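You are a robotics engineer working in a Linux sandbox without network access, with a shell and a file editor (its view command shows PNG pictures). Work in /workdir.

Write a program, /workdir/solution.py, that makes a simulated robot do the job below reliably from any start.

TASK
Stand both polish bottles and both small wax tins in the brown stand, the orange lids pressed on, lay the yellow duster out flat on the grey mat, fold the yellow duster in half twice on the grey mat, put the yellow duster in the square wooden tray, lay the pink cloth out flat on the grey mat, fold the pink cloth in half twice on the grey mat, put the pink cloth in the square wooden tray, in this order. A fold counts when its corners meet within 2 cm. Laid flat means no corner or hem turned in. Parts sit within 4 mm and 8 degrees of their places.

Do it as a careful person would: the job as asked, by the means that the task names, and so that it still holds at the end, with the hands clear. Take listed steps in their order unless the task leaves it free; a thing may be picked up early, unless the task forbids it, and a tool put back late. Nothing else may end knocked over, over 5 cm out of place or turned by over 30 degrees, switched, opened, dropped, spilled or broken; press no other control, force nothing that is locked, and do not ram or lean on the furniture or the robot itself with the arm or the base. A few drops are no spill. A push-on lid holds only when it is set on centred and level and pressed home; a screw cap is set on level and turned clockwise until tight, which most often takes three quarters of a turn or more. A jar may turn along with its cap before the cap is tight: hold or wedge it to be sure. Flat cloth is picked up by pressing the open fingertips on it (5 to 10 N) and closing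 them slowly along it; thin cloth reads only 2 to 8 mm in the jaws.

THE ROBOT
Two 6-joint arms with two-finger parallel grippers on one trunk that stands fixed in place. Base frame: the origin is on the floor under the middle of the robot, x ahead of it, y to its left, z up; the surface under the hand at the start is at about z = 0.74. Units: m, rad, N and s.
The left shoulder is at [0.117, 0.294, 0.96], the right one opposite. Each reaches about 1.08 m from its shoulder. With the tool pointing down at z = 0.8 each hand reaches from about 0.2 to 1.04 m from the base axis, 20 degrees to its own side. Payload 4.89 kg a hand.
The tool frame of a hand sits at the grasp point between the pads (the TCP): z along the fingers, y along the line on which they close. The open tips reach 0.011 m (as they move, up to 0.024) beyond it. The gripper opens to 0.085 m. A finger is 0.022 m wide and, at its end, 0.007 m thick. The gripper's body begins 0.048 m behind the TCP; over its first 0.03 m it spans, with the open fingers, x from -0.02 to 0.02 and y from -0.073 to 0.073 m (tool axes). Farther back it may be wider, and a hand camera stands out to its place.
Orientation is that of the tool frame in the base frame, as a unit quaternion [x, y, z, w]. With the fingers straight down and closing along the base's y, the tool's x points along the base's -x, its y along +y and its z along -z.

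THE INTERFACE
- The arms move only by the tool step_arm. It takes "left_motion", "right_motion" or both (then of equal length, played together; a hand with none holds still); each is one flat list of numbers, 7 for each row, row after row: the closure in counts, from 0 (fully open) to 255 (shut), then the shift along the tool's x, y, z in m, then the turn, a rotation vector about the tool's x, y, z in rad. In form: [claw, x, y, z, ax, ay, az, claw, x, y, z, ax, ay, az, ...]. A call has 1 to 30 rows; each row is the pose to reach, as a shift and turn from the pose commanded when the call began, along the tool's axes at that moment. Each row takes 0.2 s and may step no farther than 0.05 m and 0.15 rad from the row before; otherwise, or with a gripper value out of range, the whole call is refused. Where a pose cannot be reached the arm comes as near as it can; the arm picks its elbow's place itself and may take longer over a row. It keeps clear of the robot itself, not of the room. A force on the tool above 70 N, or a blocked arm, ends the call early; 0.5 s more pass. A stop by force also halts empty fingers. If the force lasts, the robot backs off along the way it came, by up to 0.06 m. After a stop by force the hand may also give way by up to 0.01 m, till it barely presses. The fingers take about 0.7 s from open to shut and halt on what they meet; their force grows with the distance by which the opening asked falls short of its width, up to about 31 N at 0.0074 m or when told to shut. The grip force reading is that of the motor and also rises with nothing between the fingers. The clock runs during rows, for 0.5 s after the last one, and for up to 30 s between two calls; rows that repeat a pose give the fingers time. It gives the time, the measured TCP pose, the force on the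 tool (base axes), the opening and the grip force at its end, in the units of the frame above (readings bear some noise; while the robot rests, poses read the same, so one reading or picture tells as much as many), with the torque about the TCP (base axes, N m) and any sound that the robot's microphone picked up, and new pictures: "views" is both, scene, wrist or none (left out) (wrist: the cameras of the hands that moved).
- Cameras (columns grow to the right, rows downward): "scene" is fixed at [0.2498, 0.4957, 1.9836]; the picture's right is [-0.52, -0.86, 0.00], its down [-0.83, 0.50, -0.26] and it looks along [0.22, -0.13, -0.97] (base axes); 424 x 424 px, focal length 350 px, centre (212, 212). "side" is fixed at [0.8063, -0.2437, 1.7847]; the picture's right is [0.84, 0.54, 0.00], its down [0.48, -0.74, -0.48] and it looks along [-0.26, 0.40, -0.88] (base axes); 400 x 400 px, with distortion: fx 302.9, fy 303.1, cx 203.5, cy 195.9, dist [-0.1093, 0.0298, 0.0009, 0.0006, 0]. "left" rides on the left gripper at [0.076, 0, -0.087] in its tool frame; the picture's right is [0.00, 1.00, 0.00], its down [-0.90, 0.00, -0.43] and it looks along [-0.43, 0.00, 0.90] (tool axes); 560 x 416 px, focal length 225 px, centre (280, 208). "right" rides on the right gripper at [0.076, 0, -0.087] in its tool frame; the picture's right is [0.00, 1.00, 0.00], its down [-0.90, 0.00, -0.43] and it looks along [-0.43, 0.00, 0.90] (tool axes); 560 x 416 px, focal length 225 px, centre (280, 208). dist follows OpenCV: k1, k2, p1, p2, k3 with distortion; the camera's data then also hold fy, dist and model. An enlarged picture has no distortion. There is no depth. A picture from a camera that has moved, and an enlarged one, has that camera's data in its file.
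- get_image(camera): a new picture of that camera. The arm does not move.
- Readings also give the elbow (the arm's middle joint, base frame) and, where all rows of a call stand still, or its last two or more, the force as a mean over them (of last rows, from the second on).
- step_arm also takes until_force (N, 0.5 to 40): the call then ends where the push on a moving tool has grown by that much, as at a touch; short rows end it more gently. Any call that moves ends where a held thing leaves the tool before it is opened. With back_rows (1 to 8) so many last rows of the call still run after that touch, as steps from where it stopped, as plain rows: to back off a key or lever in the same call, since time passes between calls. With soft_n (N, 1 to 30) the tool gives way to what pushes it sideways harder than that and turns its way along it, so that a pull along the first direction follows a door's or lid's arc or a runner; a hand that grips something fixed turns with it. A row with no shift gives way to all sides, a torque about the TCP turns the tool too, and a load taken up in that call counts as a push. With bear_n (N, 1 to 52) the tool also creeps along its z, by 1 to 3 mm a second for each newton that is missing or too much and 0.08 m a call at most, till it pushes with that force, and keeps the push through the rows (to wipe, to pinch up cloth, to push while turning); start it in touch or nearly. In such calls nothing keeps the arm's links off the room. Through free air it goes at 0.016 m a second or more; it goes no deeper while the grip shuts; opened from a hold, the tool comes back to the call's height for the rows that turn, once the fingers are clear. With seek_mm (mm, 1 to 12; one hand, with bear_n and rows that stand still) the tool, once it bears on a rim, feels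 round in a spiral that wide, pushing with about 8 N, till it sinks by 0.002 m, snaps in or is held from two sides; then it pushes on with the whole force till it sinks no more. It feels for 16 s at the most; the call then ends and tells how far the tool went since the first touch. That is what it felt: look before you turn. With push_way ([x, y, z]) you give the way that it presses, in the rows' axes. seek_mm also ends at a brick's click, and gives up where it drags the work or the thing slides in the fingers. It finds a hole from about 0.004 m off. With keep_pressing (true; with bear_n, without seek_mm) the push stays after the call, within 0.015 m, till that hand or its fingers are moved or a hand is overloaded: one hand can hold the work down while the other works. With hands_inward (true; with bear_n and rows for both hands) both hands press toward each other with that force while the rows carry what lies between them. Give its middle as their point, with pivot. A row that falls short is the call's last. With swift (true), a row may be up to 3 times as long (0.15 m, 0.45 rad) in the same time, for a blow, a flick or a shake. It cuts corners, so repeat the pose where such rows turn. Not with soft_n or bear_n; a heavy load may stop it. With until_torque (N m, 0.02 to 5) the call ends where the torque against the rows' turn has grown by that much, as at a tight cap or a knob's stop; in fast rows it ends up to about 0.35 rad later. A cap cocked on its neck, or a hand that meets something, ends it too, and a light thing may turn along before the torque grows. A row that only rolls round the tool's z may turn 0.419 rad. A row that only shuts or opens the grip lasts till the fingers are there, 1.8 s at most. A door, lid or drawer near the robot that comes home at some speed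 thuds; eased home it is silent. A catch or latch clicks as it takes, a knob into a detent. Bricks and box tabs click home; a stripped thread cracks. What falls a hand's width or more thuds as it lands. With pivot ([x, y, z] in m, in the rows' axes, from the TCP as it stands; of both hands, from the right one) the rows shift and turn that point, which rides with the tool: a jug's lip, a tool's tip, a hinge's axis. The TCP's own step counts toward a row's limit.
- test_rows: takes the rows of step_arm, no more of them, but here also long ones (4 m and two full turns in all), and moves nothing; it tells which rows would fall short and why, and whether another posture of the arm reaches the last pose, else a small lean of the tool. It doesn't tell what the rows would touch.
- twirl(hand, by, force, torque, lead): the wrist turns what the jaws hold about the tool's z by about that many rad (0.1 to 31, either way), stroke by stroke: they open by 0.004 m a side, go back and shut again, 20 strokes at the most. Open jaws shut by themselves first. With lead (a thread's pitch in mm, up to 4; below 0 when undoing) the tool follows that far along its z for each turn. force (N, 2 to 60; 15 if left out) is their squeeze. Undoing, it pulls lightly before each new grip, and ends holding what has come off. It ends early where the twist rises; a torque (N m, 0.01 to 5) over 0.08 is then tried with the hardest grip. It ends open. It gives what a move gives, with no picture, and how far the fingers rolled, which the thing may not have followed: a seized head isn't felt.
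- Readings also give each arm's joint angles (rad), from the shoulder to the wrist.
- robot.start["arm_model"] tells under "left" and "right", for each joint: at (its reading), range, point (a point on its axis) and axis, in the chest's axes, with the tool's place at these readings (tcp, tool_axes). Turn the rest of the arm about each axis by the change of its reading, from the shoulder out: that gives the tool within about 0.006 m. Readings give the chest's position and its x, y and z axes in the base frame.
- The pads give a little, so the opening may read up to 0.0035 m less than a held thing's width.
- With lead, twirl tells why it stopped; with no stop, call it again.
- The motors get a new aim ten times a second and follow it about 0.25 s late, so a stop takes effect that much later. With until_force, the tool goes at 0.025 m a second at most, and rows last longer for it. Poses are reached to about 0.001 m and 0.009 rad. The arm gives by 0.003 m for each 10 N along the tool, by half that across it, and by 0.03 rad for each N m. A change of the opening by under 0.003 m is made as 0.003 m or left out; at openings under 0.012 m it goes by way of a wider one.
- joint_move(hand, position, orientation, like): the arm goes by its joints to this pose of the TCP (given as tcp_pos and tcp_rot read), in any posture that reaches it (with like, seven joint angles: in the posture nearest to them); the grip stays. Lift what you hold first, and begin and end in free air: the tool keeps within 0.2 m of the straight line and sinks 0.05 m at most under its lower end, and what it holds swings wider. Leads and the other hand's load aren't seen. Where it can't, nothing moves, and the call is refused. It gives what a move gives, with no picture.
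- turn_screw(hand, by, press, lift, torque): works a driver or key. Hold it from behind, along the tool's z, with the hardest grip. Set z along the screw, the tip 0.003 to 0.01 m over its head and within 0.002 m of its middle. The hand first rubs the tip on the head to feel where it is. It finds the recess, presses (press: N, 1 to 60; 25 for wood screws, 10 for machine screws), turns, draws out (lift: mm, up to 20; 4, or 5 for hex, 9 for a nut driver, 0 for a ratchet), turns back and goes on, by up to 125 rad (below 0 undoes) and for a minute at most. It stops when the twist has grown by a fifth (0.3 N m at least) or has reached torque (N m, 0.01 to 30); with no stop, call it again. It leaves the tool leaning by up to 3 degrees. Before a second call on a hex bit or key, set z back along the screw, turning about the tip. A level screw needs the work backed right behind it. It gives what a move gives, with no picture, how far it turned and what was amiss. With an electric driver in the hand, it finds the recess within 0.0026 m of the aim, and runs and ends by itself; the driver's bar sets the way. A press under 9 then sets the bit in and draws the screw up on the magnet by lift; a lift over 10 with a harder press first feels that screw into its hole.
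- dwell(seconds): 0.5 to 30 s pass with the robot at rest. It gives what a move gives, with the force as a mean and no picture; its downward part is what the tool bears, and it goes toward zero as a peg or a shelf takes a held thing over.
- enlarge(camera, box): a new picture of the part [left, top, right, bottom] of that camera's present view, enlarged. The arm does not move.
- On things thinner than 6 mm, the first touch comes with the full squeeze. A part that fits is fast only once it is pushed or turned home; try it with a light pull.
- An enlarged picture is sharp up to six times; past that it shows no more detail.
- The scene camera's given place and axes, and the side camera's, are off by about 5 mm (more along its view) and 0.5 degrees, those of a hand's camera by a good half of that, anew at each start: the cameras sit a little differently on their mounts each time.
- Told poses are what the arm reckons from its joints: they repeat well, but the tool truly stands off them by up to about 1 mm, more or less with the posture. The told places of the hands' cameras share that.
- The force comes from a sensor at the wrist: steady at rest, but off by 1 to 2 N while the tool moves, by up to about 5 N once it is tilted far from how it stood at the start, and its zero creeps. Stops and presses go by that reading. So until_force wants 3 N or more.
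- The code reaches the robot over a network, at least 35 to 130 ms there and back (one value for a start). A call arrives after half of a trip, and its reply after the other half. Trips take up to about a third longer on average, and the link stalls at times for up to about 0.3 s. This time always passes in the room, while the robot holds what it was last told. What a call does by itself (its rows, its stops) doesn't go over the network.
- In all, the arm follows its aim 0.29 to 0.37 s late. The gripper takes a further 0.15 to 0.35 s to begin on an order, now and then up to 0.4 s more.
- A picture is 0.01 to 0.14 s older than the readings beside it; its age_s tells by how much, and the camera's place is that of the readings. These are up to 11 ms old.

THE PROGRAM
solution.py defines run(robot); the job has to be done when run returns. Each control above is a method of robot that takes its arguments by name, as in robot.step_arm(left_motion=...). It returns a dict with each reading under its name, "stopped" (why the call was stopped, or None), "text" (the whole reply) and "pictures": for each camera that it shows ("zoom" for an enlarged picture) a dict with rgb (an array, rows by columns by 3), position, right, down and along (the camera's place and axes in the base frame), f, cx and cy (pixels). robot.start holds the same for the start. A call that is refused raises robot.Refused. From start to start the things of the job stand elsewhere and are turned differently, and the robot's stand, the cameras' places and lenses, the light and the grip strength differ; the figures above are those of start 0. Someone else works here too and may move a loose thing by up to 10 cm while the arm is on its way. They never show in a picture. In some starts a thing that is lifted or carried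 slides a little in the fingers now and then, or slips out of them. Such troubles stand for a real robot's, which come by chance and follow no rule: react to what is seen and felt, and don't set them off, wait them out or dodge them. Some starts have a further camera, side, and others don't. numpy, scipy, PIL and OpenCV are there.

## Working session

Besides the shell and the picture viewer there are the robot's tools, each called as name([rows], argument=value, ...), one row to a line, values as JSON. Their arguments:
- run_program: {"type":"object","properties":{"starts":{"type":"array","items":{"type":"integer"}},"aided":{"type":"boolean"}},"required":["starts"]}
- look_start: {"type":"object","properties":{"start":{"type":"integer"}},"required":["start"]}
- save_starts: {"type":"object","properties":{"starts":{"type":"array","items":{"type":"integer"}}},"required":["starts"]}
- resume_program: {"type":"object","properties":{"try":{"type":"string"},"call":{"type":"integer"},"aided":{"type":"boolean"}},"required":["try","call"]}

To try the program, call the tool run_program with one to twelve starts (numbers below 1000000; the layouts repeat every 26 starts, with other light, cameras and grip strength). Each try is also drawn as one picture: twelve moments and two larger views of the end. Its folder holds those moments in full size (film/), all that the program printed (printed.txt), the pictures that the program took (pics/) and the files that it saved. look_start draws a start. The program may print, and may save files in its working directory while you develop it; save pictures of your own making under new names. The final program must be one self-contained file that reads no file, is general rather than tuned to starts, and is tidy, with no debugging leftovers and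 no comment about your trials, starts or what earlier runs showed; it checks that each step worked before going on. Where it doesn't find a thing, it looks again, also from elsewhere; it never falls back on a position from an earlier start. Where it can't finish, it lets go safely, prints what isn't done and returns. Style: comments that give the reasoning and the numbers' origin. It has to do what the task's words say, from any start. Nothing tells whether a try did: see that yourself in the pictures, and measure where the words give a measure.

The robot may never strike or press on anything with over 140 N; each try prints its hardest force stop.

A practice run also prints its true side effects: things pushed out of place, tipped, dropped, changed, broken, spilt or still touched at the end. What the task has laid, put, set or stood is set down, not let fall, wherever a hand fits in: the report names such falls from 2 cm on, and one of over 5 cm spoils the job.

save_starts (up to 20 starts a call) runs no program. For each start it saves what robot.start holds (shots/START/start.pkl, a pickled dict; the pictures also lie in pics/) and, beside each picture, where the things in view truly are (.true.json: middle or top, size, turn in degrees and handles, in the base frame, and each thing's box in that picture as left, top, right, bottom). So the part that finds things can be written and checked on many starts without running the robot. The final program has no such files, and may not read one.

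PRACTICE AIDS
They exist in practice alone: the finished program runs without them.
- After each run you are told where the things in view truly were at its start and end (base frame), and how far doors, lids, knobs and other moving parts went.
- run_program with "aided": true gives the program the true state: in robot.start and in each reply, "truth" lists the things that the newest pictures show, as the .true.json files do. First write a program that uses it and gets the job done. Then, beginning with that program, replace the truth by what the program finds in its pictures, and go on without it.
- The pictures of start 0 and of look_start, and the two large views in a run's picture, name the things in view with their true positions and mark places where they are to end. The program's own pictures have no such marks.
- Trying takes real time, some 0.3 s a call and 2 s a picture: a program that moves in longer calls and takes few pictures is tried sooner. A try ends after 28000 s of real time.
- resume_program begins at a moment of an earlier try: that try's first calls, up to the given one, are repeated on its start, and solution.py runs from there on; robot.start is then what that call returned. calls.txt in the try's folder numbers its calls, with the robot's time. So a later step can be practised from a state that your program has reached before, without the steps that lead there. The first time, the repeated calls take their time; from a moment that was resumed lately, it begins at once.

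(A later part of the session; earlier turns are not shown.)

```bash
cd /workdir; cat src/00_head.py src/10_arms.py src/20_camera.py src/30_rig.py
```

```text
"""Polish stand and cloth folding for a two-armed robot.

The job: stand two bottles and two tins in the stand and press the lids on; then, for each of two
cloths, lay it flat on the mat, fold it twice and put it in the tray.

Everything is measured with the hand cameras, which are first calibrated on the mat's grain. Each
step is a loop of look, act and look again, so a slip or a moved thing only costs another round.
Lengths are in m, angles in rad, forces in N, all in the base frame unless said otherwise.
"""
import itertools
import pickle  # dev
import re
import time  # dev
from contextlib import suppress
from dataclasses import dataclass
from functools import cached_property

import cv2
import numpy as np
from scipy.optimize import least_squares
from scipy.spatial.transform import Rotation

np.set_printoptions(precision=4, suppress=True, linewidth=200)  # dev
_LOG = open('log.txt', 'w')  # dev
_T0 = time.time()  # dev
def note(*a): _LOG.write(' '.join(str(x) for x in a) + '\n'); _LOG.flush()  # dev

LEFT, RIGHT = 'left', 'right'
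HANDS = (LEFT, RIGHT)
SIDE = {LEFT: 1, RIGHT: -1}

# The bench, which stands square to the robot. Its place is found anew at each start.
TABLE_Z = 0.740
MAT_Z = TABLE_Z + 0.002
MAT_HALF = np.array([0.275, 0.25])
BENCH = np.array([[-0.305, -0.585], [0.325, 0.585]])    # its corners, from the middle of the mat
WALLS = BENCH[1] + 0.01             # the back wall and the left wall

JAW = 0.085                         # full opening


class Trouble(Exception):
    """A move or a step did not go as planned; the caller looks again and decides."""


def unit(v):
    return np.asarray(v, float) / (np.linalg.norm(v) + 1e-12)


def way(angle):
    """The level unit vector at this angle from the x axis."""
    return np.array([np.cos(angle), np.sin(angle)])


def bearing(v):
    return np.arctan2(v[1], v[0])


def across(v):
    """v turned a quarter turn to the left."""
    return np.array([-v[1], v[0]])


def wrap(angle, period=2 * np.pi):
    return (angle + period / 2) % period - period / 2


def dist(a, b):
    return float(np.linalg.norm(np.asarray(a) - np.asarray(b)))


# ---------------------------------------------------------------------------------------------
# Arm geometry
#
# A pose is six numbers: x, y, z, yaw, lean_x, lean_y. The tool points down, is turned by yaw and
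# then leaned so that the fingers point along the lean vector by its length in rad. At yaw 0 the
# jaws close along y and the camera is on the robot's side. Straight blends of such poses never
# wind the wrist past its stop, as blends of quaternions might.
# ---------------------------------------------------------------------------------------------
DOWN = np.diag([-1.0, 1.0, -1.0])
# Link lengths, read off robot.start["arm_model"].
SHOULDER = {hand: np.array([0.06, 0.42 * SIDE[hand], 0.96]) for hand in HANDS}
UPPER_ARM, FOREARM, INSET, WRIST, TOOL = 0.425, 0.392, 0.134, 0.0997, 0.2422
SPAN = (0.23, 0.803)    # shoulder to wrist: clear of the shoulder, and 2 % short of a straight arm
ROLL_LIMIT = 2.95       # the last joint stops at 3.05
# Balls (x, y, z, radius; tool axes) that cover fingers, knuckles, body, camera, cable box, wrist.
TOOL_BALLS = np.array([[0, 0, -0.01, 0.022], [0, 0.025, -0.055, 0.03], [0, -0.025, -0.055, 0.03],
                       [0, 0, -0.10, 0.043], [0.085, 0, -0.11, 0.035], [-0.05, 0, -0.11, 0.033],
                       [0, 0, -0.15, 0.045], [0, 0, -0.20, 0.045], [0, 0, -0.242, 0.05],
                       [0, 0, -0.275, 0.045]])


def pose(xy, z, yaw=0.0, lean=(0.0, 0.0)):
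    return np.array([xy[0], xy[1], z, yaw, lean[0], lean[1]], float)


def raised(q, by):
    return q + np.array([0, 0, by, 0, 0, 0])


def shifted(poses, xy):
    return np.asarray(poses) + np.r_[xy, 0, 0, 0, 0]


def at_height(q, z):
    return raised(q, z - q[2])


def frames(poses):
    """The tool's axes (as columns) for each pose."""
    q = np.atleast_2d(poses)
    zero = np.zeros(len(q))
    lean = Rotation.from_rotvec(np.column_stack([q[:, 5], -q[:, 4], zero]))
    return (lean * Rotation.from_rotvec(np.column_stack([zero, zero, q[:, 3]]))).as_matrix() @ DOWN


def posed(place, axes, rough_yaw):
    """The pose with this place and these axes; rough_yaw settles which whole turn it is in."""
    lean = unit(axes[:2, 2]) * np.arccos(np.clip(-axes[2, 2], -1, 1))
    level = Rotation.from_rotvec([-lean[1], lean[0], 0]).apply(axes[:, 0])
    return pose(place, place[2], rough_yaw + wrap(bearing(-level) - rough_yaw), lean)


def tipped(q, lean):
    """The pose with a further lean on top of its own."""
    return posed(q[:3], Rotation.from_rotvec([lean[1], -lean[0], 0]).as_matrix() @ frames(q)[0], q[3])


def heading(hand, xy):
    """Bearing of the arm's plane when its wrist is over xy; the wrist sits INSET off that plane."""
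    d = np.asarray(xy)[..., :2] - SHOULDER[hand][:2]
    inset = np.arcsin(np.minimum(1, INSET / np.linalg.norm(d, axis=-1)))
    return np.arctan2(d[..., 1], d[..., 0]) + SIDE[hand] * inset


class Posture:
    """Elbow-up inverse kinematics for a list of poses, with the arm as a chain of balls."""
    RADII = np.r_[TOOL_BALLS[:, 3], [0.047] * 11, [0.068] * 3, [0.062] * 5, 0.08]

    def __init__(self, hand, poses):
        self.shoulder = SHOULDER[hand]
        self.q = q = np.atleast_2d(poses)
        self.axes = axes = frames(q)
        self.wrist = q[:, :3] - TOOL * axes[:, :, 2]
        psi = heading(hand, self.wrist)
        self.ahead = np.column_stack([np.cos(psi), np.sin(psi), 0 * psi])
        normal = np.column_stack([-np.sin(psi), np.cos(psi), 0 * psi])
        self.outward = SIDE[hand] * normal
        link = np.cross(axes[:, :, 2], normal)
        self.link = link / np.linalg.norm(link, axis=1, keepdims=True)
        self.reach = self.wrist - WRIST * self.link + INSET * self.outward - self.shoulder
        self.span = np.linalg.norm(self.reach, axis=1)
        self.rough_roll = psi - q[:, 3]

    @cached_property
    def roll(self):
        x, z = self.axes[:, :, 0], self.axes[:, :, 2]
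        roll = np.arctan2(np.sum(np.cross(x, self.link) * z, axis=1), -np.sum(self.link * x, axis=1))
        return self.rough_roll + wrap(roll - self.rough_roll)

    @cached_property
    def centres(self):
        """Of the balls: tool, two wrist links, forearm, elbow, upper arm and the shoulder's cap."""
        bend = (UPPER_ARM ** 2 + self.span ** 2 - FOREARM ** 2) / (2 * UPPER_ARM * self.span)
        rise = np.arctan2(self.reach[:, 2], np.sum(self.reach * self.ahead, axis=1)) + np.arccos(np.clip(bend, -1, 1))
        upper = UPPER_ARM * (np.cos(rise)[:, None] * self.ahead + np.sin(rise)[:, None] * [0, 0, 1])
        elbow = self.shoulder + upper
        balls = [self.q[:, :3] + self.axes @ ball[:3] for ball in TOOL_BALLS]
        balls += [self.wrist - t * self.link for t in (0.05, 0.1, 0.125)]
        balls += [self.wrist - WRIST * self.link + t * self.outward for t in (0.06, 0.12, 0.16)]
        balls += [elbow + t * (self.reach - upper) for t in (0.17, 0.33, 0.5, 0.67, 0.83)]
        balls += [elbow - t * self.outward for t in (0.0, 0.08, 0.15)]
        balls += [elbow - INSET * self.outward - t * upper for t in (0.2, 0.4, 0.6, 0.8, 1.0)]
        return np.stack(balls + [self.shoulder - (INSET + 0.03) * self.outward], axis=1)

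    def in_reach(self):
        return (self.span > SPAN[0]) & (self.span < SPAN[1]) & (np.abs(self.roll) < ROLL_LIMIT)

    def room(self, corner, boxes=()):
        """Clearance to the two walls that meet at corner, to boxes and, fingers aside, to the bench."""
        gaps = [(corner - self.centres[:, :, :2]).min(axis=2) - self.RADII,
                self.centres[:, 3:, 2] - self.RADII[3:] - TABLE_Z]
        for low, high in boxes:
            outside = np.maximum(np.maximum(low - self.centres, self.centres - high), 0)
            gaps.append(np.linalg.norm(outside, axis=2) - self.RADII)
        return np.hstack(gaps).min(axis=1)

    def gap_to(self, other):
        """Clearance to the other arm, pose by pose (either may hold a single pose)."""
        d = np.linalg.norm(self.centres[:, :, None] - other.centres[:, None], axis=-1)
        return (d - self.RADII[:, None] - self.RADII).min(axis=(1, 2))


def tip_reach(gap):
    """How far the fingertips reach beyond the TCP: they swing on links of 0.057."""
    return np.sqrt(0.057 ** 2 - (gap / 2 - 0.006) ** 2) - 0.0327


def backed(poses, by):
    """The poses drawn back along the fingers: from where the tips are to be to where the TCP is."""
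    q = np.array(poses, float)
    q[..., :3] -= by * frames(q)[:, :, 2].reshape(q[..., :3].shape)
    return q


def within_reach(hand, poses, back=0.0):
    """The poses, each leaned along the arm by the least angle that brings it into reach.

    With back, they give a point that far beyond the TCP, and the TCP's poses are returned.
    """
    q = np.array(np.atleast_2d(poses), float)
    ahead = way(heading(hand, q)).T
    for _ in range(45):
        span = Posture(hand, backed(q, back)).span
        step = 0.02 * ((span > SPAN[1] - 0.003).astype(float) - (span < SPAN[0] + 0.003))
        if not step.any():
            break
        q[:, 4:6] += step[:, None] * ahead
    return backed(q if np.ndim(poses) == 2 else q[0], back)


def blend(paths, step=0.045):
    """Fills in waypoints, for all hands alike, till each step is short enough for one row."""
    paths = {hand: np.array(path, float) for hand, path in paths.items()}
    dense = {hand: [] for hand in paths}
    for i in range(1, len(next(iter(paths.values())))):
        count = 1
        for path in paths.values():
            d = path[i] - path[i - 1]
            turn = abs(d[3]) + np.hypot(d[4], d[5])
            count = max(count, int(np.ceil(max(np.linalg.norm(d[:3]) / step, turn / 0.14))))
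        for hand, path in paths.items():
            dense[hand] += list(np.linspace(path[i - 1], path[i], count + 1)[1:])
    return {hand: np.array(rows) for hand, rows in dense.items()}


def thin_out(path, step):
    """Waypoints along the same path, evenly spaced; a radian of turn counts as 0.15 m."""
    path = np.array(path)
    run = np.r_[0, np.cumsum(np.linalg.norm(np.diff(path[:, :4], axis=0) * [1, 1, 1, 0.15], axis=1))]
    marks = np.linspace(0, run[-1], int(run[-1] / step) + 2)
    return np.column_stack([np.interp(marks, run, column) for column in path.T])


# ---------------------------------------------------------------------------------------------
# Pictures
# ---------------------------------------------------------------------------------------------
CAMERA_AT = np.array([0.076, 0, -0.087])                                # in the tool's axes
CAMERA_AXES = np.array([[0, 1, 0], [-0.903, 0, -0.43], [-0.43, 0, 0.903]])  # right, down, along
CLEAR_SIGHT = np.array([-0.14, 0, 0.99])    # meets the bench midway in the view above the fingers


class View:
    """A picture with its camera. mount corrects a hand camera: turn and shift in its own axes."""

    def __init__(self, picture, mount=None):
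        self.picture = picture
        self.rgb = picture['rgb']
        self.on_hand = mount is not None
        self.axes = np.array([picture['right'], picture['down'], picture['along']], float)
        self.place = np.array(picture['position'], float)
        if self.on_hand:
            self.place = self.place + mount[3:] @ self.axes
            self.axes = Rotation.from_rotvec(mount[:3]).as_matrix() @ self.axes
        # The told centre counts from the picture's edge, array indices from a pixel's middle.
        self.lens = np.array([[picture['f'], 0, picture['cx'] - 0.5],
                              [0, picture.get('fy', picture['f']), picture['cy'] - 0.5], [0, 0, 1]])

    def pixel(self, points):
        h = (np.asarray(points) - self.place) @ (self.lens @ self.axes).T
        return h[..., :2] / h[..., 2:]

    def ray(self, pixels):
        pixels = np.asarray(pixels, float)
        h = np.concatenate([pixels, np.ones(pixels.shape[:-1] + (1,))], axis=-1)
        return h @ np.linalg.inv(self.lens @ self.axes).T

    def ground(self, pixels, z):
        """Where the pixels' rays meet the level z (x and y only)."""
        d = self.ray(pixels)
        return self.place[:2] + d[..., :2] * (z - self.place[2]) / d[..., 2:]

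    def free(self):
        """1 where the hand's own open fingers cannot be in the picture."""
        v, u = np.indices(self.rgb.shape[:2])
        x = np.abs(u - self.lens[0, 2]) / self.lens[0, 0]
        y = (v - self.lens[1, 2]) / self.lens[1, 1]
        free = (y < 0.13) | ((x < 0.26) & (y < 0.62)) | ((x > 0.64) & (y < 0.40))
        return (free | (not self.on_hand)).astype(np.float32)

    def chroma(self, grey=(100, 100, 100)):
        """log(R/G), log(B/G) and log(G), each against the given grey: free of cast and exposure."""
        log = np.log((cv2.GaussianBlur(self.rgb.astype(np.float32), (0, 0), 0.7) + 2)
                     / (np.asarray(grey, np.float32) + 2))
        return log[..., 0] - log[..., 1], log[..., 2] - log[..., 1], log[..., 1]

    def grain(self, part=None, fine=0.7, coarse=6.0):
        """Texture between two sizes in pixels, at even contrast; only within part, if given."""
        g = cv2.GaussianBlur(np.log(self.rgb.astype(np.float32).sum(axis=2) + 10), (0, 0), fine)
        weight = np.ones_like(g) if part is None else cv2.erode(np.float32(part), np.ones((5, 5), np.uint8))

        def mean(image):
            return cv2.GaussianBlur(image * weight, (0, 0), coarse) / (cv2.GaussianBlur(weight, (0, 0), coarse) + 1e-6)

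        g -= mean(g)
        return weight * g / np.sqrt(mean(g * g) + 1e-5)


class Grid:
    """A map of part of the bench: columns run along x, rows along y."""

    def __init__(self, centre, half, cell):
        self.cell = cell
        self.origin = np.asarray(centre)[:2] - half
        self.size = tuple(int(n) for n in np.ceil(2 * np.broadcast_to(half, 2) / cell))

    def xy(self, cells):
        return self.origin + self.cell * np.asarray(cells, float)

    def cells(self, xy):
        return (np.asarray(xy) - self.origin) / self.cell

    def points(self):
        return self.xy(np.dstack(np.meshgrid(np.arange(self.size[0]), np.arange(self.size[1]))))

    def draw(self, view, image, z):
        """The view's image as it would lie on the level z, or on a map of heights."""
        if np.ndim(z):
            pixels = view.pixel(np.dstack([self.points(), z])).astype(np.float32)
            return cv2.remap(image, pixels, None, cv2.INTER_LINEAR)
        plane = np.column_stack([[self.cell, 0, 0], [0, self.cell, 0], [*self.origin, z] - view.place])
        return cv2.warpPerspective(image, view.lens @ view.axes @ plane, self.size,
                                   flags=cv2.INTER_LINEAR | cv2.WARP_INVERSE_MAP)

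    def read(self, image, xy):
        cells = np.clip(np.round(self.cells(xy)).astype(int), 0, np.array(self.size) - 1)
        return image[cells[..., 1], cells[..., 0]]


def peak_shift(before, top, after):
    """Where a parabola through three samples peaks, in steps from the middle one."""
< truncated lines 342-430 >
...-------------------
# The robot: moves, looks and what it has learnt about its cameras and the bench
# ---------------------------------------------------------------------------------------------
TRAVEL_Z = 0.93     # the fingertips clear the bottles in the stand (0.84) by 6 cm


class Rig:
    def __init__(self, robot):
        self.robot = robot
        self.state = robot.start
        self.opening = {hand: JAW for hand in HANDS}
        self.mount = {hand: np.zeros(6) for hand in HANDS}
        self.grey = {}      # the mat's colour as each hand's camera sees it
        self.pressed = False
        self.snaps = 0
        self.caution = 0.0  # more room that is asked for after the robot has balked at a free move
        self.mat = None
        self.corner = np.array([np.inf, np.inf])    # where the two walls meet
        self.boxes = {}     # things to keep clear of, each as its lowest and its highest corner

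    # ----- readings

    def axes(self, hand):
        return Rotation.from_quat(self.state[hand + '_tcp_rot']).as_matrix()

    def pose(self, hand):
        place = np.array(self.state[hand + '_tcp_pos'])
        return posed(place, self.axes(hand), heading(hand, place) + SIDE[hand] * self.state[hand + '_joint angles'][6])

    def gap(self, hand):
        return self.state[hand + '_finger_gap']

    def force(self, hand):
        return np.array(self.state.get(hand + '_mean force', self.state[hand + '_wrist_force']))

    def on_bench(self, xy, margin=0.0):
        return np.all((BENCH[0] - margin < xy - self.mat) & (xy - self.mat < BENCH[1] + margin), axis=-1)

    # ----- moving

    def clearance(self, paths, resting=None):
        """The least room to walls, bench and other arm along dense paths; below 0 if out of reach.
        A hand with no path stays where it is, or at its resting pose if one is given."""
        poses = {**(resting or {hand: self.pose(hand) for hand in HANDS}), **paths}
        arms = {hand: Posture(hand, poses[hand]) for hand in HANDS}
        if not all(arms[hand].in_reach().all() for hand in paths):
            return -1.0
        return min([arms[LEFT].gap_to(arms[RIGHT]).min()]
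                   + [arms[hand].room(self.corner, self.boxes.values()).min() for hand in paths])

    def move(self, paths, gap=None, step=0.045, hold=0, despite_loss=False, **options):
        """Takes each hand through its waypoints and returns why it stopped, if asked to stop.

        A waypoint is a pose, or a pose with the opening as a seventh number. gap is an opening to
        go to on the way to the first waypoint, hold a number of rows to stand still at the end.
        With despite_loss the move goes on to its end even if a held thing leaves the fingers.
        """
        full = {}
        for hand, path in paths.items():
            full[hand] = [np.r_[self.pose(hand), self.opening[hand]]]
            for q in np.atleast_2d(path) if np.ndim(path[0]) == 0 else path:
                opening = q[6] if len(q) > 6 else full[hand][-1][6] if gap is None else gap
                full[hand].append(np.r_[q[:6], opening])
            full[hand] += full[hand][-1:] * hold
        rows = blend(full, step)
        while len(next(iter(rows.values()))):
            ends = {hand: rows[hand][:30][-1] for hand in rows}
            shift = max(dist(self.pose(hand)[:3], ends[hand][:3]) for hand in rows)
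            motions = {hand + '_motion': self._rows(hand, rows[hand][:30]) for hand in rows}
            try:
                self.state = self.robot.step_arm(**motions, **options)
            except self.robot.Refused as refusal:
                raise Trouble(str(refusal)) from refusal
            ex = [l for l in self.state['text'].split('\n') if not l.startswith(('time', 'left_', 'right_', 'chest', 'left joints', 'right joints', 'pictures')) and 'changed by as much' not in l]  # dev
            if ex: note('  !!', self.state['time'], ex)  # dev
            self.opening.update({hand: ends[hand][6] for hand in rows})
            self.snaps += any('snap' in line for line in self.state['text'].split('\n') if 'heard' in line)
            stopped = self.state['stopped']
            if stopped and 'as much as was asked' in stopped:
                return stopped
            lost = stopped and despite_loss and re.search(r'row (\d+).*left the tool', stopped)
            if stopped and not lost:
                raise Trouble(stopped)
            # A press leaves the hand's aim up to 2 cm under its place, so the next lift ends low.
            limit = 0.03 if self.pressed else 0.012
            self.pressed = 'bear_n' in options or (self.pressed and shift < 0.01)
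            if not (self.pressed or lost) and any(dist(self.pose(hand)[:3], ends[hand][:3]) > limit for hand in rows):
                raise Trouble('a hand fell short of its pose')
            done = int(lost[1]) - 1 if lost else 30
            rows = blend({hand: [np.r_[self.pose(hand), self.opening[hand]], *rows[hand][done:]] for hand in rows}, 0.049)
        return None

    def _rows(self, hand, poses):
        """Poses as step_arm rows: shifts and turns from the present pose, in the tool's axes."""
        axes = self.axes(hand)
        shift = (poses[:, :3] - self.state[hand + '_tcp_pos']) @ axes
        turn = Rotation.from_matrix(axes.T @ frames(poses)).as_rotvec()
        closure = np.clip(255 * (1 - poses[:, 6] / JAW), 0, 255)
        return np.column_stack([closure, shift, turn]).ravel().tolist()

    def set_gap(self, hands, gap, **options):
        return self.move({hand: self.pose(hand) for hand in hands}, gap, **options)

    def withdraw(self, hands, by):
        """Takes empty hands straight up. Leaving a pressed thing can be told as its loss, which is no matter."""
        self.move({hand: within_reach(hand, [raised(self.pose(hand), z) for z in (by / 2, by)]) for hand in hands},
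                  despite_loss=True)

    def keep_clear_of(self, name, middle, along, half, top):
        """Notes a box on the bench, with 15 mm to spare for the open fingers."""
        extent = np.abs(along) * half[0] + np.abs(across(along)) * half[1] + 0.015
        self.boxes[name] = (np.r_[middle - extent, 0], np.r_[middle + extent, top + 0.015])

    @staticmethod
    def route(starts, goals, floor):
        """Dense paths to the goals that rise to floor first and come down from it last."""
        paths = {}
        for hand, goal in goals.items():
            here = starts[hand]
            far = dist(here[:2], goal[:2]) > 0.02 or abs(here[3] - goal[3]) > 0.2
            low = floor if far else 0
            paths[hand] = [here, at_height(here, max(here[2], low)), at_height(goal, max(goal[2], low)), goal]
        dense = blend(paths)
        moving = np.any([np.abs(np.diff(np.vstack([paths[hand][0], dense[hand]]), axis=0)).max(axis=1) > 1e-6
                         for hand in goals], axis=0)
        moving[-1] = True
        return {hand: within_reach(hand, dense[hand][moving]) for hand in goals}

    def travel(self, goals, gap=None, floor=TRAVEL_Z, hold=0):
        """Free moves to the goals: together if there is room, else in turn, higher up or by way of the parks."""
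        def orders(aims):
            singly = [{hand: aims[hand]} for hand in aims]
            return [[aims], singly, singly[::-1]][:2 * len(aims) - 1]

        self.get_clear()
        best = (-0.015, None)       # the balls stand out from the true arm by more than that
        detours = [[]] + orders({hand: self.park(hand) for hand in HANDS})
        if len(goals) == 2:
            # The hands turn while they are still well apart.
            apart = 0.13 * unit(goals[LEFT][:2] - goals[RIGHT][:2])
            wide = {hand: within_reach(hand, shifted(raised(goals[hand], 0.05), SIDE[hand] * apart)) for hand in HANDS}
            detours += [detour + order for detour in detours[:2] for order in orders(wide)]
        for detour, height, order in itertools.product(detours, (floor, 1.02), orders(goals)):
            here, legs, room = {hand: self.pose(hand) for hand in HANDS}, [], np.inf
            for aims in detour + order:
                legs.append(self.route(here, aims, height))
                room = min(room, self.clearance(legs[-1], here))
                here.update({hand: path[-1] for hand, path in legs[-1].items()})
            best = max(best, (room, legs), key=lambda option: option[0])
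            if room > 0.005 + self.caution:
                break
        if best[1] is None:
            raise Trouble('there is no clear way for the hands')
        if best[0] < 0.005 or len(best[1]) > 1: note('  travel', round(best[0], 3), len(best[1]))  # dev
        try:
            for paths in best[1]:
                self.move(paths, gap, 0.049, hold)
        except Trouble:
            self.caution += 0.02
            self.get_clear()
            raise
        self.caution = max(0.0, self.caution - 0.005)

    def get_clear(self):
        """Steps out of a tight spot, from which no free move would pass the test."""
        barred = set()
        for _ in range(6):
            here = {hand: self.pose(hand) for hand in HANDS}
            if not -1 < self.clearance(here) < 0.003 + self.caution:
                return
            steps = {(hand, k): within_reach(hand, shifted(raised(here[hand], 0.02), 0.03 * way(k * np.pi / 4)))
                     for hand in HANDS for k in range(8) if (hand, k) not in barred}
            hand, k = max(steps, key=lambda key: self.clearance({**here, key[0]: steps[key]}))
            note('  getclear', self.clearance(here), hand, k)  # dev
            try:
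                self.move({hand: steps[hand, k]})
            except Trouble:
                barred.add((hand, k))

    def park(self, hand):
        """A pose high up at the hand's own side of the mat, out of the other's way."""
        xy = np.array([0.5, 0.42 * SIDE[hand]]) if self.mat is None else np.array(
            [min(self.mat[0] - 0.05, 0.62), self.mat[1] + (0.36 if hand == LEFT else -0.45)])
        return within_reach(hand, pose(xy, 1.05, heading(hand, xy)))

    # ----- looking

    def look(self, hand, box=None):
        """A picture from a hand's camera, enlarged to the pixel box if one is given."""
        if box is None:
            reply = self.robot.get_image(camera=hand)
        else:
            reply = self.robot.enlarge(camera=hand, box=[int(round(n)) for n in box])
        self.truth = reply.get('truth')  # dev
        return View(reply['pictures'][hand if box is None else 'zoom'], self.mount[hand])

    def look_at(self, hand, centre, half, z=MAT_Z):
        """An enlarged picture of the box round centre, from where the hand stands."""
        axes = self.axes(hand)
        camera = axes @ CAMERA_AXES.T
        local = np.array([[*(centre + half * np.array(signs)), z] for signs in itertools.product((-1, 1), repeat=2)])
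        local = (local - self.state[hand + '_tcp_pos'] - axes @ CAMERA_AT) @ camera
        if hand not in self.robot.start.setdefault('pictures', {}): self.robot.start['pictures'][hand] = self.look(hand).picture  # dev
        told = self.robot.start['pictures'][hand]
        pixels = told['f'] * local[:, :2] / np.maximum(local[:, 2:], 0.02) + [told['cx'], told['cy']]
        size = np.array(told['rgb'].shape[1::-1])
        low = np.clip(pixels.min(axis=0), 0, size - 60)
        return self.look(hand, [*low, *np.clip(pixels.max(axis=0), low + 60, size)])

    def vantage(self, hand, centre, height, yaw=0.0, offset=(0, 0)):
        """The pose that puts the camera this high over centre, which it sees above the fingers.
        Near a wall the hand keeps off and looks on from the side."""
        q = pose(centre, MAT_Z + height - 0.087, yaw)
        for _ in range(4):
            axes = frames(q)[0]
            sight = axes @ CLEAR_SIGHT
            camera = np.r_[centre + np.asarray(offset), MAT_Z] + sight * height / sight[2]
            goal = np.r_[camera - axes @ CAMERA_AT, q[3:]]
            reached = within_reach(hand, goal)
            q = np.r_[goal[:4], (goal[4:] + reached[4:]) / 2]
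        for _ in range(4):
            arm = Posture(hand, reached)
            room = (self.corner - arm.centres[0, :, :2] - arm.RADII[:, None]).min(axis=0)
            reached[:2] -= np.clip(0.02 - room, 0, 0.1)
        return within_reach(hand, reached)

    # ----- getting to know the place

    def survey(self):
        """Finds the mat, calibrates both hand cameras on it and takes its grey as their white."""
        start = self.robot.start['pictures']
        views = [View(start[name], self.mount.get(name)) for name in ('scene', *HANDS) if name in start]
        self.mat = find_mat(views)
        for hand in HANDS:
            if self.mat is None:
                self.travel({hand: raised(self.pose(hand), 0.12)}, JAW, hold=1)
                views.append(self.look(hand))
                self.mat = find_mat(views)
        if self.mat is None:
            raise Trouble('the mat was not found')
        self.corner = self.mat + WALLS
        for hand in HANDS:
            self.travel({h: self.park(h) for h in HANDS if h != hand})
            views = self.calibrate(hand)
            if hand == LEFT:
                self.travel({LEFT: self.vantage(LEFT, self.mat - [0.05, 0], 0.5)}, hold=1)
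                closer = find_mat([self.look(LEFT)] + views)
                if closer is not None and dist(closer, self.mat) < 0.04:
                    self.mat, self.corner = closer, closer + WALLS

    def calibrate(self, hand):
        # The part of the mat nearest to the arm, but not so near that the arm is cramped.
        spot = np.clip(SHOULDER[hand][:2] + [0.5, 0], self.mat - MAT_HALF + 0.13, self.mat + MAT_HALF - 0.13)
        psi = heading(hand, spot)
        # Turns reveal the camera's offset, shifts its roll and height, two heights its tilt.
        stations = [(0.30, -1.2, (0, 0)), (0.20, -0.5, (0, 0.03)), (0.20, 0.5, (0, -0.03)),
                    (0.30, 1.2, (0, 0)), (0.32, 0, (-0.05, 0.07)), (0.32, 0, (-0.05, -0.07))]
        pictures = []
        for _ in range(2):
            for height, turn, offset in stations:
                goal = self.vantage(hand, spot, height, psi + turn, offset)
                if self.clearance({hand: goal}) > 0.01:
                    self.travel({hand: goal}, JAW, floor=0.85, hold=2)
                    pictures.append(self.look(hand).picture)
            fit = fit_mount(pictures, self.mat)
            if fit is not None and fit[1] < 0.0006:
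                self.mount[hand] = fit[0]
                break
            spot = spot + 0.05 * unit(self.mat - spot)
        pickle.dump((pictures, self.mat), open('cal_%s.pkl' % hand, 'wb'))  # dev
        views = [View(p, self.mount[hand]) for p in pictures]
        patch = Grid(spot, 0.06, 0.004)
        self.grey[hand] = np.median([patch.draw(v, v.rgb, MAT_Z) for v in views], axis=(0, 1, 2))
        return views
```

```bash
cd /workdir; cat src/55_hands.py
```

```text
# ---------------------------------------------------------------------------------------------
# Moves with cloth. Their poses give the fingertips: their middle, and their lowest edge's height.
# ---------------------------------------------------------------------------------------------
TIPS = tip_reach(0.0)
# Shut on nothing the jaws read up to 1.2 mm; on one layer from 1.6, on two 2.3, on four 3.2 mm.
LEAST = {1: 0.0014, 4: 0.0026}
BLADE = 0.029           # pushed at its edge, the cloth stands up in the jaws from about this far in
PLEAT = 0.016           # the jaws' opening at which a pleat has risen fully
RELEASE_Z = 0.016       # let go this high, a fingertip meets the standing hem with some leverage
V = dict()  # dev


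@dataclass
class Grip:
    """A pinch: the middle of the open jaws, and the line of closing, which points into the cloth."""
    xy: np.ndarray
    inward: np.ndarray
    gap: float
    force: float = 6.0      # with which the fingertips bear down
    tilt: float = 0.0       # the inner finger is the lower one by this angle
    layers: int = 1         # that it has to catch
    pleat: bool = False     # whether it is to raise an even pleat, with both fingers on flat cloth


def edge_grip(edge, inward, depth=BLADE, **options):
    """One finger comes down on the cloth and the other on the mat, 7 mm off the edge."""
    gap = depth + 0.007
    return Grip(edge + (depth - gap / 2) * inward, inward, gap, **options)


def sole(poses, gap):
    """How far the lowest edge of leaning fingertips lies under their middle."""
    return np.abs(frames(poses)[:, 2, :2]) @ [0.011, gap / 2 + 0.007]


def lay_curve(length, drag):
    """(ground covered, height, share of the tip) for laying down a cloth that hangs this long.

    At first the lower edge just trails. That unrolls it, and evens out the layers while they can
    still slip: once one lies on the other they cling harder than the mat holds them.
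    """
    return np.array([[0, length + 0.025, 1], [0.2 * drag, length - 0.003, 1], [drag, 0.9 * length, 1],
                     [0.4 * length + 0.92 * drag, 0.54 * length + 0.011, 1],
                     [length + 0.8 * drag, RELEASE_Z + 0.012, 0.5], [length + drag + 0.005, RELEASE_Z, 0.5]])


@dataclass
class Plan:
    """A move with cloth for one hand or two: from the pinches up, and then down to the release."""
    grips: dict
    starts: dict
    up: dict
    down: dict
    pull: np.ndarray        # the way that the hands go at the end
    floor: float = MAT_Z
    turn: float = 0.0       # by how much the cloth is turned on the way
    hem: bool = False       # whether a hem is held, which has to be stroked down at the end
    tip: float = 0.0        # how far the fingers point back along the cloth as it is laid down

    def leads(self, side):
        """Whether that side of the cloth, as it lies now, is to the fore on the way down."""
        return way(bearing(side) + self.turn) @ self.pull > 0

    def stroke(self, end):
        """A hem keeps the bend that it had in the jaws; the rear finger lays it over and presses it."""
        half = max(grip.gap for grip in self.grips.values()) / 2
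        return [at_height(shifted(end, (half + run) * self.pull), self.floor + z)
                for run, z in ((0, RELEASE_Z - 0.003), (0.010, 0.008), (0.015, 0.004), (0.015, -0.006))]

    def whole(self):
        """All its poses, from a place over and beside the pinches on. Two hands may not get any
        farther apart than they began, so their way down is gone through that way as well."""
        paths = {}
        for hand, start in self.starts.items():
            down = [*self.down[hand], *(self.stroke(self.down[hand][-1])[2:3] if self.hem else [])]
            paths[hand] = [*self.approach(hand), start, *self.up[hand], *down]
            if len(self.starts) == 2 and self.widening() > 0.01:
                paths[hand] += list(shifted(down[::-1], self.up[hand][-1][:2] - down[0][:2]))
        return paths

    def widening(self):
        return dist(self.down[LEFT][0][:2], self.down[RIGHT][0][:2]) - dist(self.starts[LEFT][:2], self.starts[RIGHT][:2])

    def approach(self, hand):
        outward = self.starts[hand][:2] - np.mean([q[:2] for q in self.starts.values()], axis=0)
        aside = unit(outward) * np.clip(0.13 - np.linalg.norm(outward), 0, 0.05)
        return shifted(raised(self.starts[hand], 0.11), aside), raised(self.starts[hand], 0.05)


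class Hands:
    """Plans such moves and carries them out."""

    def __init__(self, rig):
        self.rig = rig
        self.chance = np.random.default_rng(0)      # varies near-equal choices, so no dead end repeats

    # ----- planning

    def pinch_poses(self, hand, grip, turn=0.0, lean=(0, 0), slide=(0, 0)):
        """The fingertips' poses for a grip, either way round. They lean as near as they can to
        lean, but only about the line of closing, so that both tips stay on the ground."""
        neutral = heading(hand, grip.xy) - turn / 2
        first = neutral + wrap(bearing(grip.inward) - np.pi / 2 - neutral, np.pi)
        found = []
        for yaw in (first, first - np.pi * np.sign(first - neutral + 1e-9)):
            leans = way(yaw) @ lean + np.array([0, 1, -1, 2, -2, 3, -3, 4, -4, 5, -5]) * 0.11
            poses = np.array([pose(grip.xy, MAT_Z, yaw, by * way(yaw) - grip.tilt * grip.inward)
                              for by in leans if abs(by) < 0.6])
            arms = [Posture(hand, backed(q, TIPS)) for q in (poses, raised(poses, 0.05), shifted(poses, slide))]
            good = np.all([arm.in_reach() for arm in arms], axis=0)
            good &= arms[0].room(self.rig.corner, self.rig.boxes.values()) > 0.006
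            found += list(poses[good][:1])
        return found

    def tool_paths(self, paths, step, gap=None):
        """Dense paths of the TCPs for waypoints of the fingertips."""
        dense = {hand: within_reach(hand, path, TIPS) for hand, path in blend(paths, step).items()}
        for hand, path in dense.items():
            path[:, 2] += sole(path, self.rig.opening[hand] if gap is None else gap)
        return dense

    def strain(self, plan):
        """What speaks against a plan: lean, wrist roll, or no room at all."""
        dense = self.tool_paths(plan.whole(), 0.09, 0.0)
        if self.rig.clearance(dense, {hand: self.rig.park(hand) for hand in HANDS}) < 0.006:
            return np.inf
        leans = [np.linalg.norm(path[:, 4:], axis=1).max() - plan.tip for path in dense.values()]
        rolls = [np.abs(Posture(hand, path).roll).max() for hand, path in dense.items()]
        return sum(leans) + 2 * max(0, max(leans) - 0.5) + 0.1 * sum(rolls)

    def easiest(self, options):
        """Of (handicap, plan) pairs the plan with the least handicap and strain, or None."""
        ranked = []
        for handicap, plan in options:
            least = sum(np.linalg.norm(q[4:]) + 0.1 * max(abs(heading(hand, p) - p[3]) for p in (q, plan.down[hand][-1]))
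                        for hand, q in plan.starts.items())
            handicap += 0.05 * self.chance.normal()
            ranked.append((handicap + least, handicap, plan))
        best = (np.inf, None)
        for bound, handicap, plan in sorted(ranked, key=lambda option: option[0])[:120]:
            if bound < best[0]:
                best = min(best, (handicap + self.strain(plan), plan), key=lambda option: option[0])
        note('  plans', len(ranked), round(best[0], 2))  # dev
        return best[1]

    def slides(self, grip, slide):
        """Ways for either hand to bear on the cloth at the grip and slide along the ground."""
        for hand in HANDS:
            for start in self.pinch_poses(hand, grip, slide=slide):
                yield 0.6 * dist(self.rig.pose(hand)[:3], start[:3]), Plan(
                    {hand: grip}, {hand: start}, {hand: []}, {hand: [shifted(start, slide)]}, unit(slide))

    def hangs(self, grips, length, width, line, pull, drag, floor=MAT_Z, via=None, hem=False, tip=0.0):
        """Ways to lift a cloth by the grips (given by hand), let it hang this long over line and
        lay it down along pull. Two hands end up abreast, width apart. The way bends toward via."""
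        middle = np.mean([grip.xy for grip in grips.values()], axis=0)
        via = (middle + line) / 2 if via is None else via
        if len(grips) == 2:
            now = bearing(grips[LEFT].xy - grips[RIGHT].xy)
            turns = [wrap(bearing(then) - now) for then in (across(pull), -across(pull))
                     if min(np.sin(now), then[1]) > -0.75]      # else the arms would cross
            turns = [turn for turn in turns if abs(turn) < 2.0]
        else:
            now, turns = 0, [wrap(bearing(pull) - bearing(sense * grip.inward)) for grip in grips.values() for sense in (1, -1)]
        pair = len(grips) - 1
        for turn, apart in itertools.product(turns, (0, 0.2, 0.35)[:1 + 2 * pair]):
            ways = [self.pinch_poses(hand, grip, turn, -apart * SIDE[hand] * way(now)) for hand, grip in grips.items()]
            for starts in itertools.product(*ways):
                plan = Plan(grips, dict(zip(grips, starts)), {}, {}, pull, floor, turn, hem, tip)
                for hand, start in plan.starts.items():
                    yaw = start[3] + turn - wrap(start[3] + turn - bearing(across(pull)), np.pi)
                    plan.up[hand] = []
                    for t in np.linspace(0, 1, 7):
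                        out = pair * SIDE[hand] * way(now + t * turn)
                        xy = (1 - t) ** 2 * middle + 2 * t * (1 - t) * via + t ** 2 * line + dist(grips[hand].xy, middle) * out
                        z = floor + (length + 0.06 if t else 0.7 * length + 0.03)
                        plan.up[hand].append(pose(xy, z, start[3] + t * (yaw - start[3]), -apart * out))
                    plan.down[hand] = [tipped(pose(line + run * pull + width / 2 * out, floor + z, yaw, -apart * out), -share * tip * pull)
                                       for run, z, share in lay_curve(length, drag)]
                yield 0.15 * abs(turn) + apart, plan

    # ----- acting

    def tips(self, hand):
        q = self.rig.pose(hand)
        return raised(backed(q, -TIPS), -sole(q, self.rig.opening[hand])[0])

    def go(self, paths, step=0.04, **options):
        """Moves the fingertips on from where they are. A cloth that slips out is not chased: the
        move ends as planned, over the mat, and the next look shows what has become of it."""
        paths = {hand: [self.tips(hand), *np.atleast_2d(path)] for hand, path in paths.items()}
        return self.rig.move(self.tool_paths(paths, step), step=0.049, despite_loss=True, **options)

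    def hover(self, plan, gap):
        rig, hands = self.rig, list(plan.starts)
        goals = {hand: rig.park(hand) for hand in HANDS}
        goals.update({hand: within_reach(hand, plan.approach(hand)[0], TIPS) for hand in hands})
        rig.travel(goals, gap, floor=0.88)
        self.go({hand: plan.approach(hand)[1] for hand in hands})

    def press(self, poses, force):
        """Comes down on the cloth gently and bears on it."""
        rig = self.rig
        self.go({hand: raised(q, -0.004) for hand, q in poses.items()}, 0.005, until_force=4)
        if any(self.tips(hand)[2] > MAT_Z + 0.024 for hand in poses):
            raise Trouble('the fingers have met something above the cloth')
        rig.move({hand: rig.pose(hand) for hand in poses}, hold=2, despite_loss=True, bear_n=force)

    def pinch(self, plan):
        """Presses the open fingertips down, shuts them slowly and checks the catch a little higher."""
        rig, grip = self.rig, next(iter(plan.grips.values()))
        self.hover(plan, grip.gap)
        self.press(plan.starts, grip.force)
        self.peek(plan, 'pressed')  # dev
        note('  bear', rig.state['time'], [(float(self.tips(h)[2].round(4)), float(rig.force(h)[2])) for h in plan.starts])  # dev
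        gaps = np.linspace(grip.gap, PLEAT, 5)[1:] if grip.pleat else [*np.linspace(grip.gap, 0.01, 7)[1:], 0, 0]
        rig.move({hand: [np.r_[rig.pose(hand), gap] for gap in gaps] for hand in plan.starts},
                 despite_loss=True, bear_n=grip.force)
        if grip.pleat:      # it stands by now, and fingers that bore down any longer would drag it askew
            rig.move({hand: [np.r_[raised(rig.pose(hand), 0.004), gap] for gap in (PLEAT, PLEAT, 0, 0)] for hand in plan.starts},
                     despite_loss=True)
        self.peek(plan, 'shut')  # dev
        note('  shut', rig.state['time'], [(float(self.tips(h)[2].round(4)), float(rig.force(h)[2]), rig.gap(h)) for h, g in plan.grips.items()])  # dev
        self.go({hand: [raised(self.tips(hand), z) for z in (0.004, 0.008, 0.012, 0.025)] for hand in plan.starts})
        note('  lifted', rig.state['time'], [(rig.gap(h), rig.state[h + '_grip_force']) for h in plan.starts])  # dev
        self.peek(plan, 'lifted')  # dev
        if any(rig.gap(hand) < LEAST[grip.layers] for hand in plan.starts):
            self.go({hand: at_height(self.tips(hand), MAT_Z + RELEASE_Z) for hand in plan.starts})
            raise Trouble('a pinch caught too little')

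    def peek(self, plan, tag=''):  # dev
        if not V.get('peek'): return  # dev
        hand = list(plan.starts)[0]; self.rig.look(hand, [130, 100, 430, 330])  # dev
        t = next((t for t in self.rig.truth or [] if t['name'] == V.get('name')), None)  # dev
        mid = np.mean([self.tips(h)[:3] for h in plan.starts], axis=0); ax = self.rig.axes(hand)[:2, 1]; ax = unit(ax) * np.sign(unit(ax) @ (plan.pull if tag in ('up', 'laid', 'opened', 'gone') else way(bearing(plan.pull) - plan.turn)))  # dev
        if t: note('    @', tag, ((np.array(t['own_corners']) - mid) @ np.array([[*ax, 0], [*across(ax), 0], [0, 0, 1]]).T * 1000).round().astype(int).tolist())  # dev

    def stretch(self, plan):
        """Draws the hands apart till the cloth between them is taut, and fits the way down to that."""
        self.go({hand: at_height(plan.down[hand][0], self.tips(hand)[2]) for hand in HANDS}, 0.003, until_force=3)
        line = self.tips(LEFT)[:2] - self.tips(RIGHT)[:2]
        narrower = dist(plan.down[LEFT][0][:2], plan.down[RIGHT][0][:2]) - np.linalg.norm(line) + 0.003
        note('  stretch', self.rig.state['time'], np.linalg.norm(line), narrower, [(self.rig.force(h), self.rig.gap(h)) for h in HANDS])  # dev
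        for hand in HANDS:
            plan.down[hand] = shifted(plan.down[hand], -SIDE[hand] * narrower / 2 * unit(line))

    def lay_down(self, plan):
        """Lays the hanging cloth down and leaves it."""
        rig, hands = self.rig, list(plan.starts)
        self.peek(plan, 'up')  # dev
        self.go({hand: path[:3] for hand, path in plan.down.items()}, 0.015 if plan.tip else 0.03)
        self.go({hand: path[3:] for hand, path in plan.down.items()}, 0.03)
        note('  laid', rig.state['time'], [rig.gap(h) for h in hands])  # dev
        self.peek(plan, 'laid')  # dev
        rig.set_gap(hands, max(grip.gap for grip in plan.grips.values()), despite_loss=True)
        self.peek(plan, 'opened')  # dev
        if plan.hem:
            self.go({hand: plan.stroke(self.tips(hand)) for hand in hands}, 0.005, until_force=4)
        rig.withdraw(hands, 0.09)

    def drag(self, plan):
        """Slides the cloth as it lies: the pads grip it better than the mat does."""
        (hand, grip), = plan.grips.items()
        self.hover(plan, grip.gap)
        self.press(plan.starts, grip.force)
        self.rig.move({hand: shifted(self.rig.pose(hand), plan.down[hand][0][:2] - grip.xy)},
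                      step=0.01, despite_loss=True, bear_n=grip.force)
        self.rig.withdraw([hand], 0.07)

    def iron(self, plan):
        """The inner finger pins the cloth and stays put; the outer one, as the jaws open and the
        hand follows, lays back what is turned over."""
        (hand, grip), = plan.grips.items()
        self.hover(plan, grip.gap)
        self.press(plan.starts, grip.force)
        start, rows = self.rig.pose(hand), []
        for run in np.arange(0.002, dist(plan.down[hand][0][:2], grip.xy) + 0.0005, 0.002):
            gap = grip.gap + 2 * run
            rise = tip_reach(gap) - tip_reach(grip.gap) + np.sin(grip.tilt) * run
            rows.append(np.r_[backed(shifted(start, run * plan.pull), rise), gap])
        self.rig.move({hand: rows}, despite_loss=True, bear_n=grip.force)
        self.peek(plan)  # dev
        self.rig.withdraw([hand], 0.07)

    def let_go(self, safe):
        """After trouble: brings what may hang from the hands down toward a safe place, and leaves."""
        rig = self.rig
        shut = [hand for hand in HANDS if rig.opening[hand] < 0.01 and rig.gap(hand) >= LEAST[1]]
        if shut and min(self.tips(hand)[2] for hand in shut) > MAT_Z + 0.04:
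            to_safe = safe - np.mean([self.tips(hand)[:2] for hand in shut], axis=0)
            for share in (1, 0.5, 0):
                over = {hand: shifted(self.tips(hand), share * to_safe) for hand in shut}
                paths = {hand: [self.tips(hand), q, at_height(q, MAT_Z + 0.03)] for hand, q in over.items()}
                if rig.clearance(self.tool_paths(paths, 0.04)) > -0.005:
                    with suppress(Trouble):
                        self.go({hand: path[1:] for hand, path in paths.items()})
                    break
        for hand in HANDS:
            with suppress(Trouble):
                if rig.opening[hand] < 0.03:
                    rig.set_gap([hand], 0.04, despite_loss=True)
            with suppress(Trouble):
                if rig.pose(hand)[2] < 0.85:
                    rig.withdraw([hand], 0.09)
```

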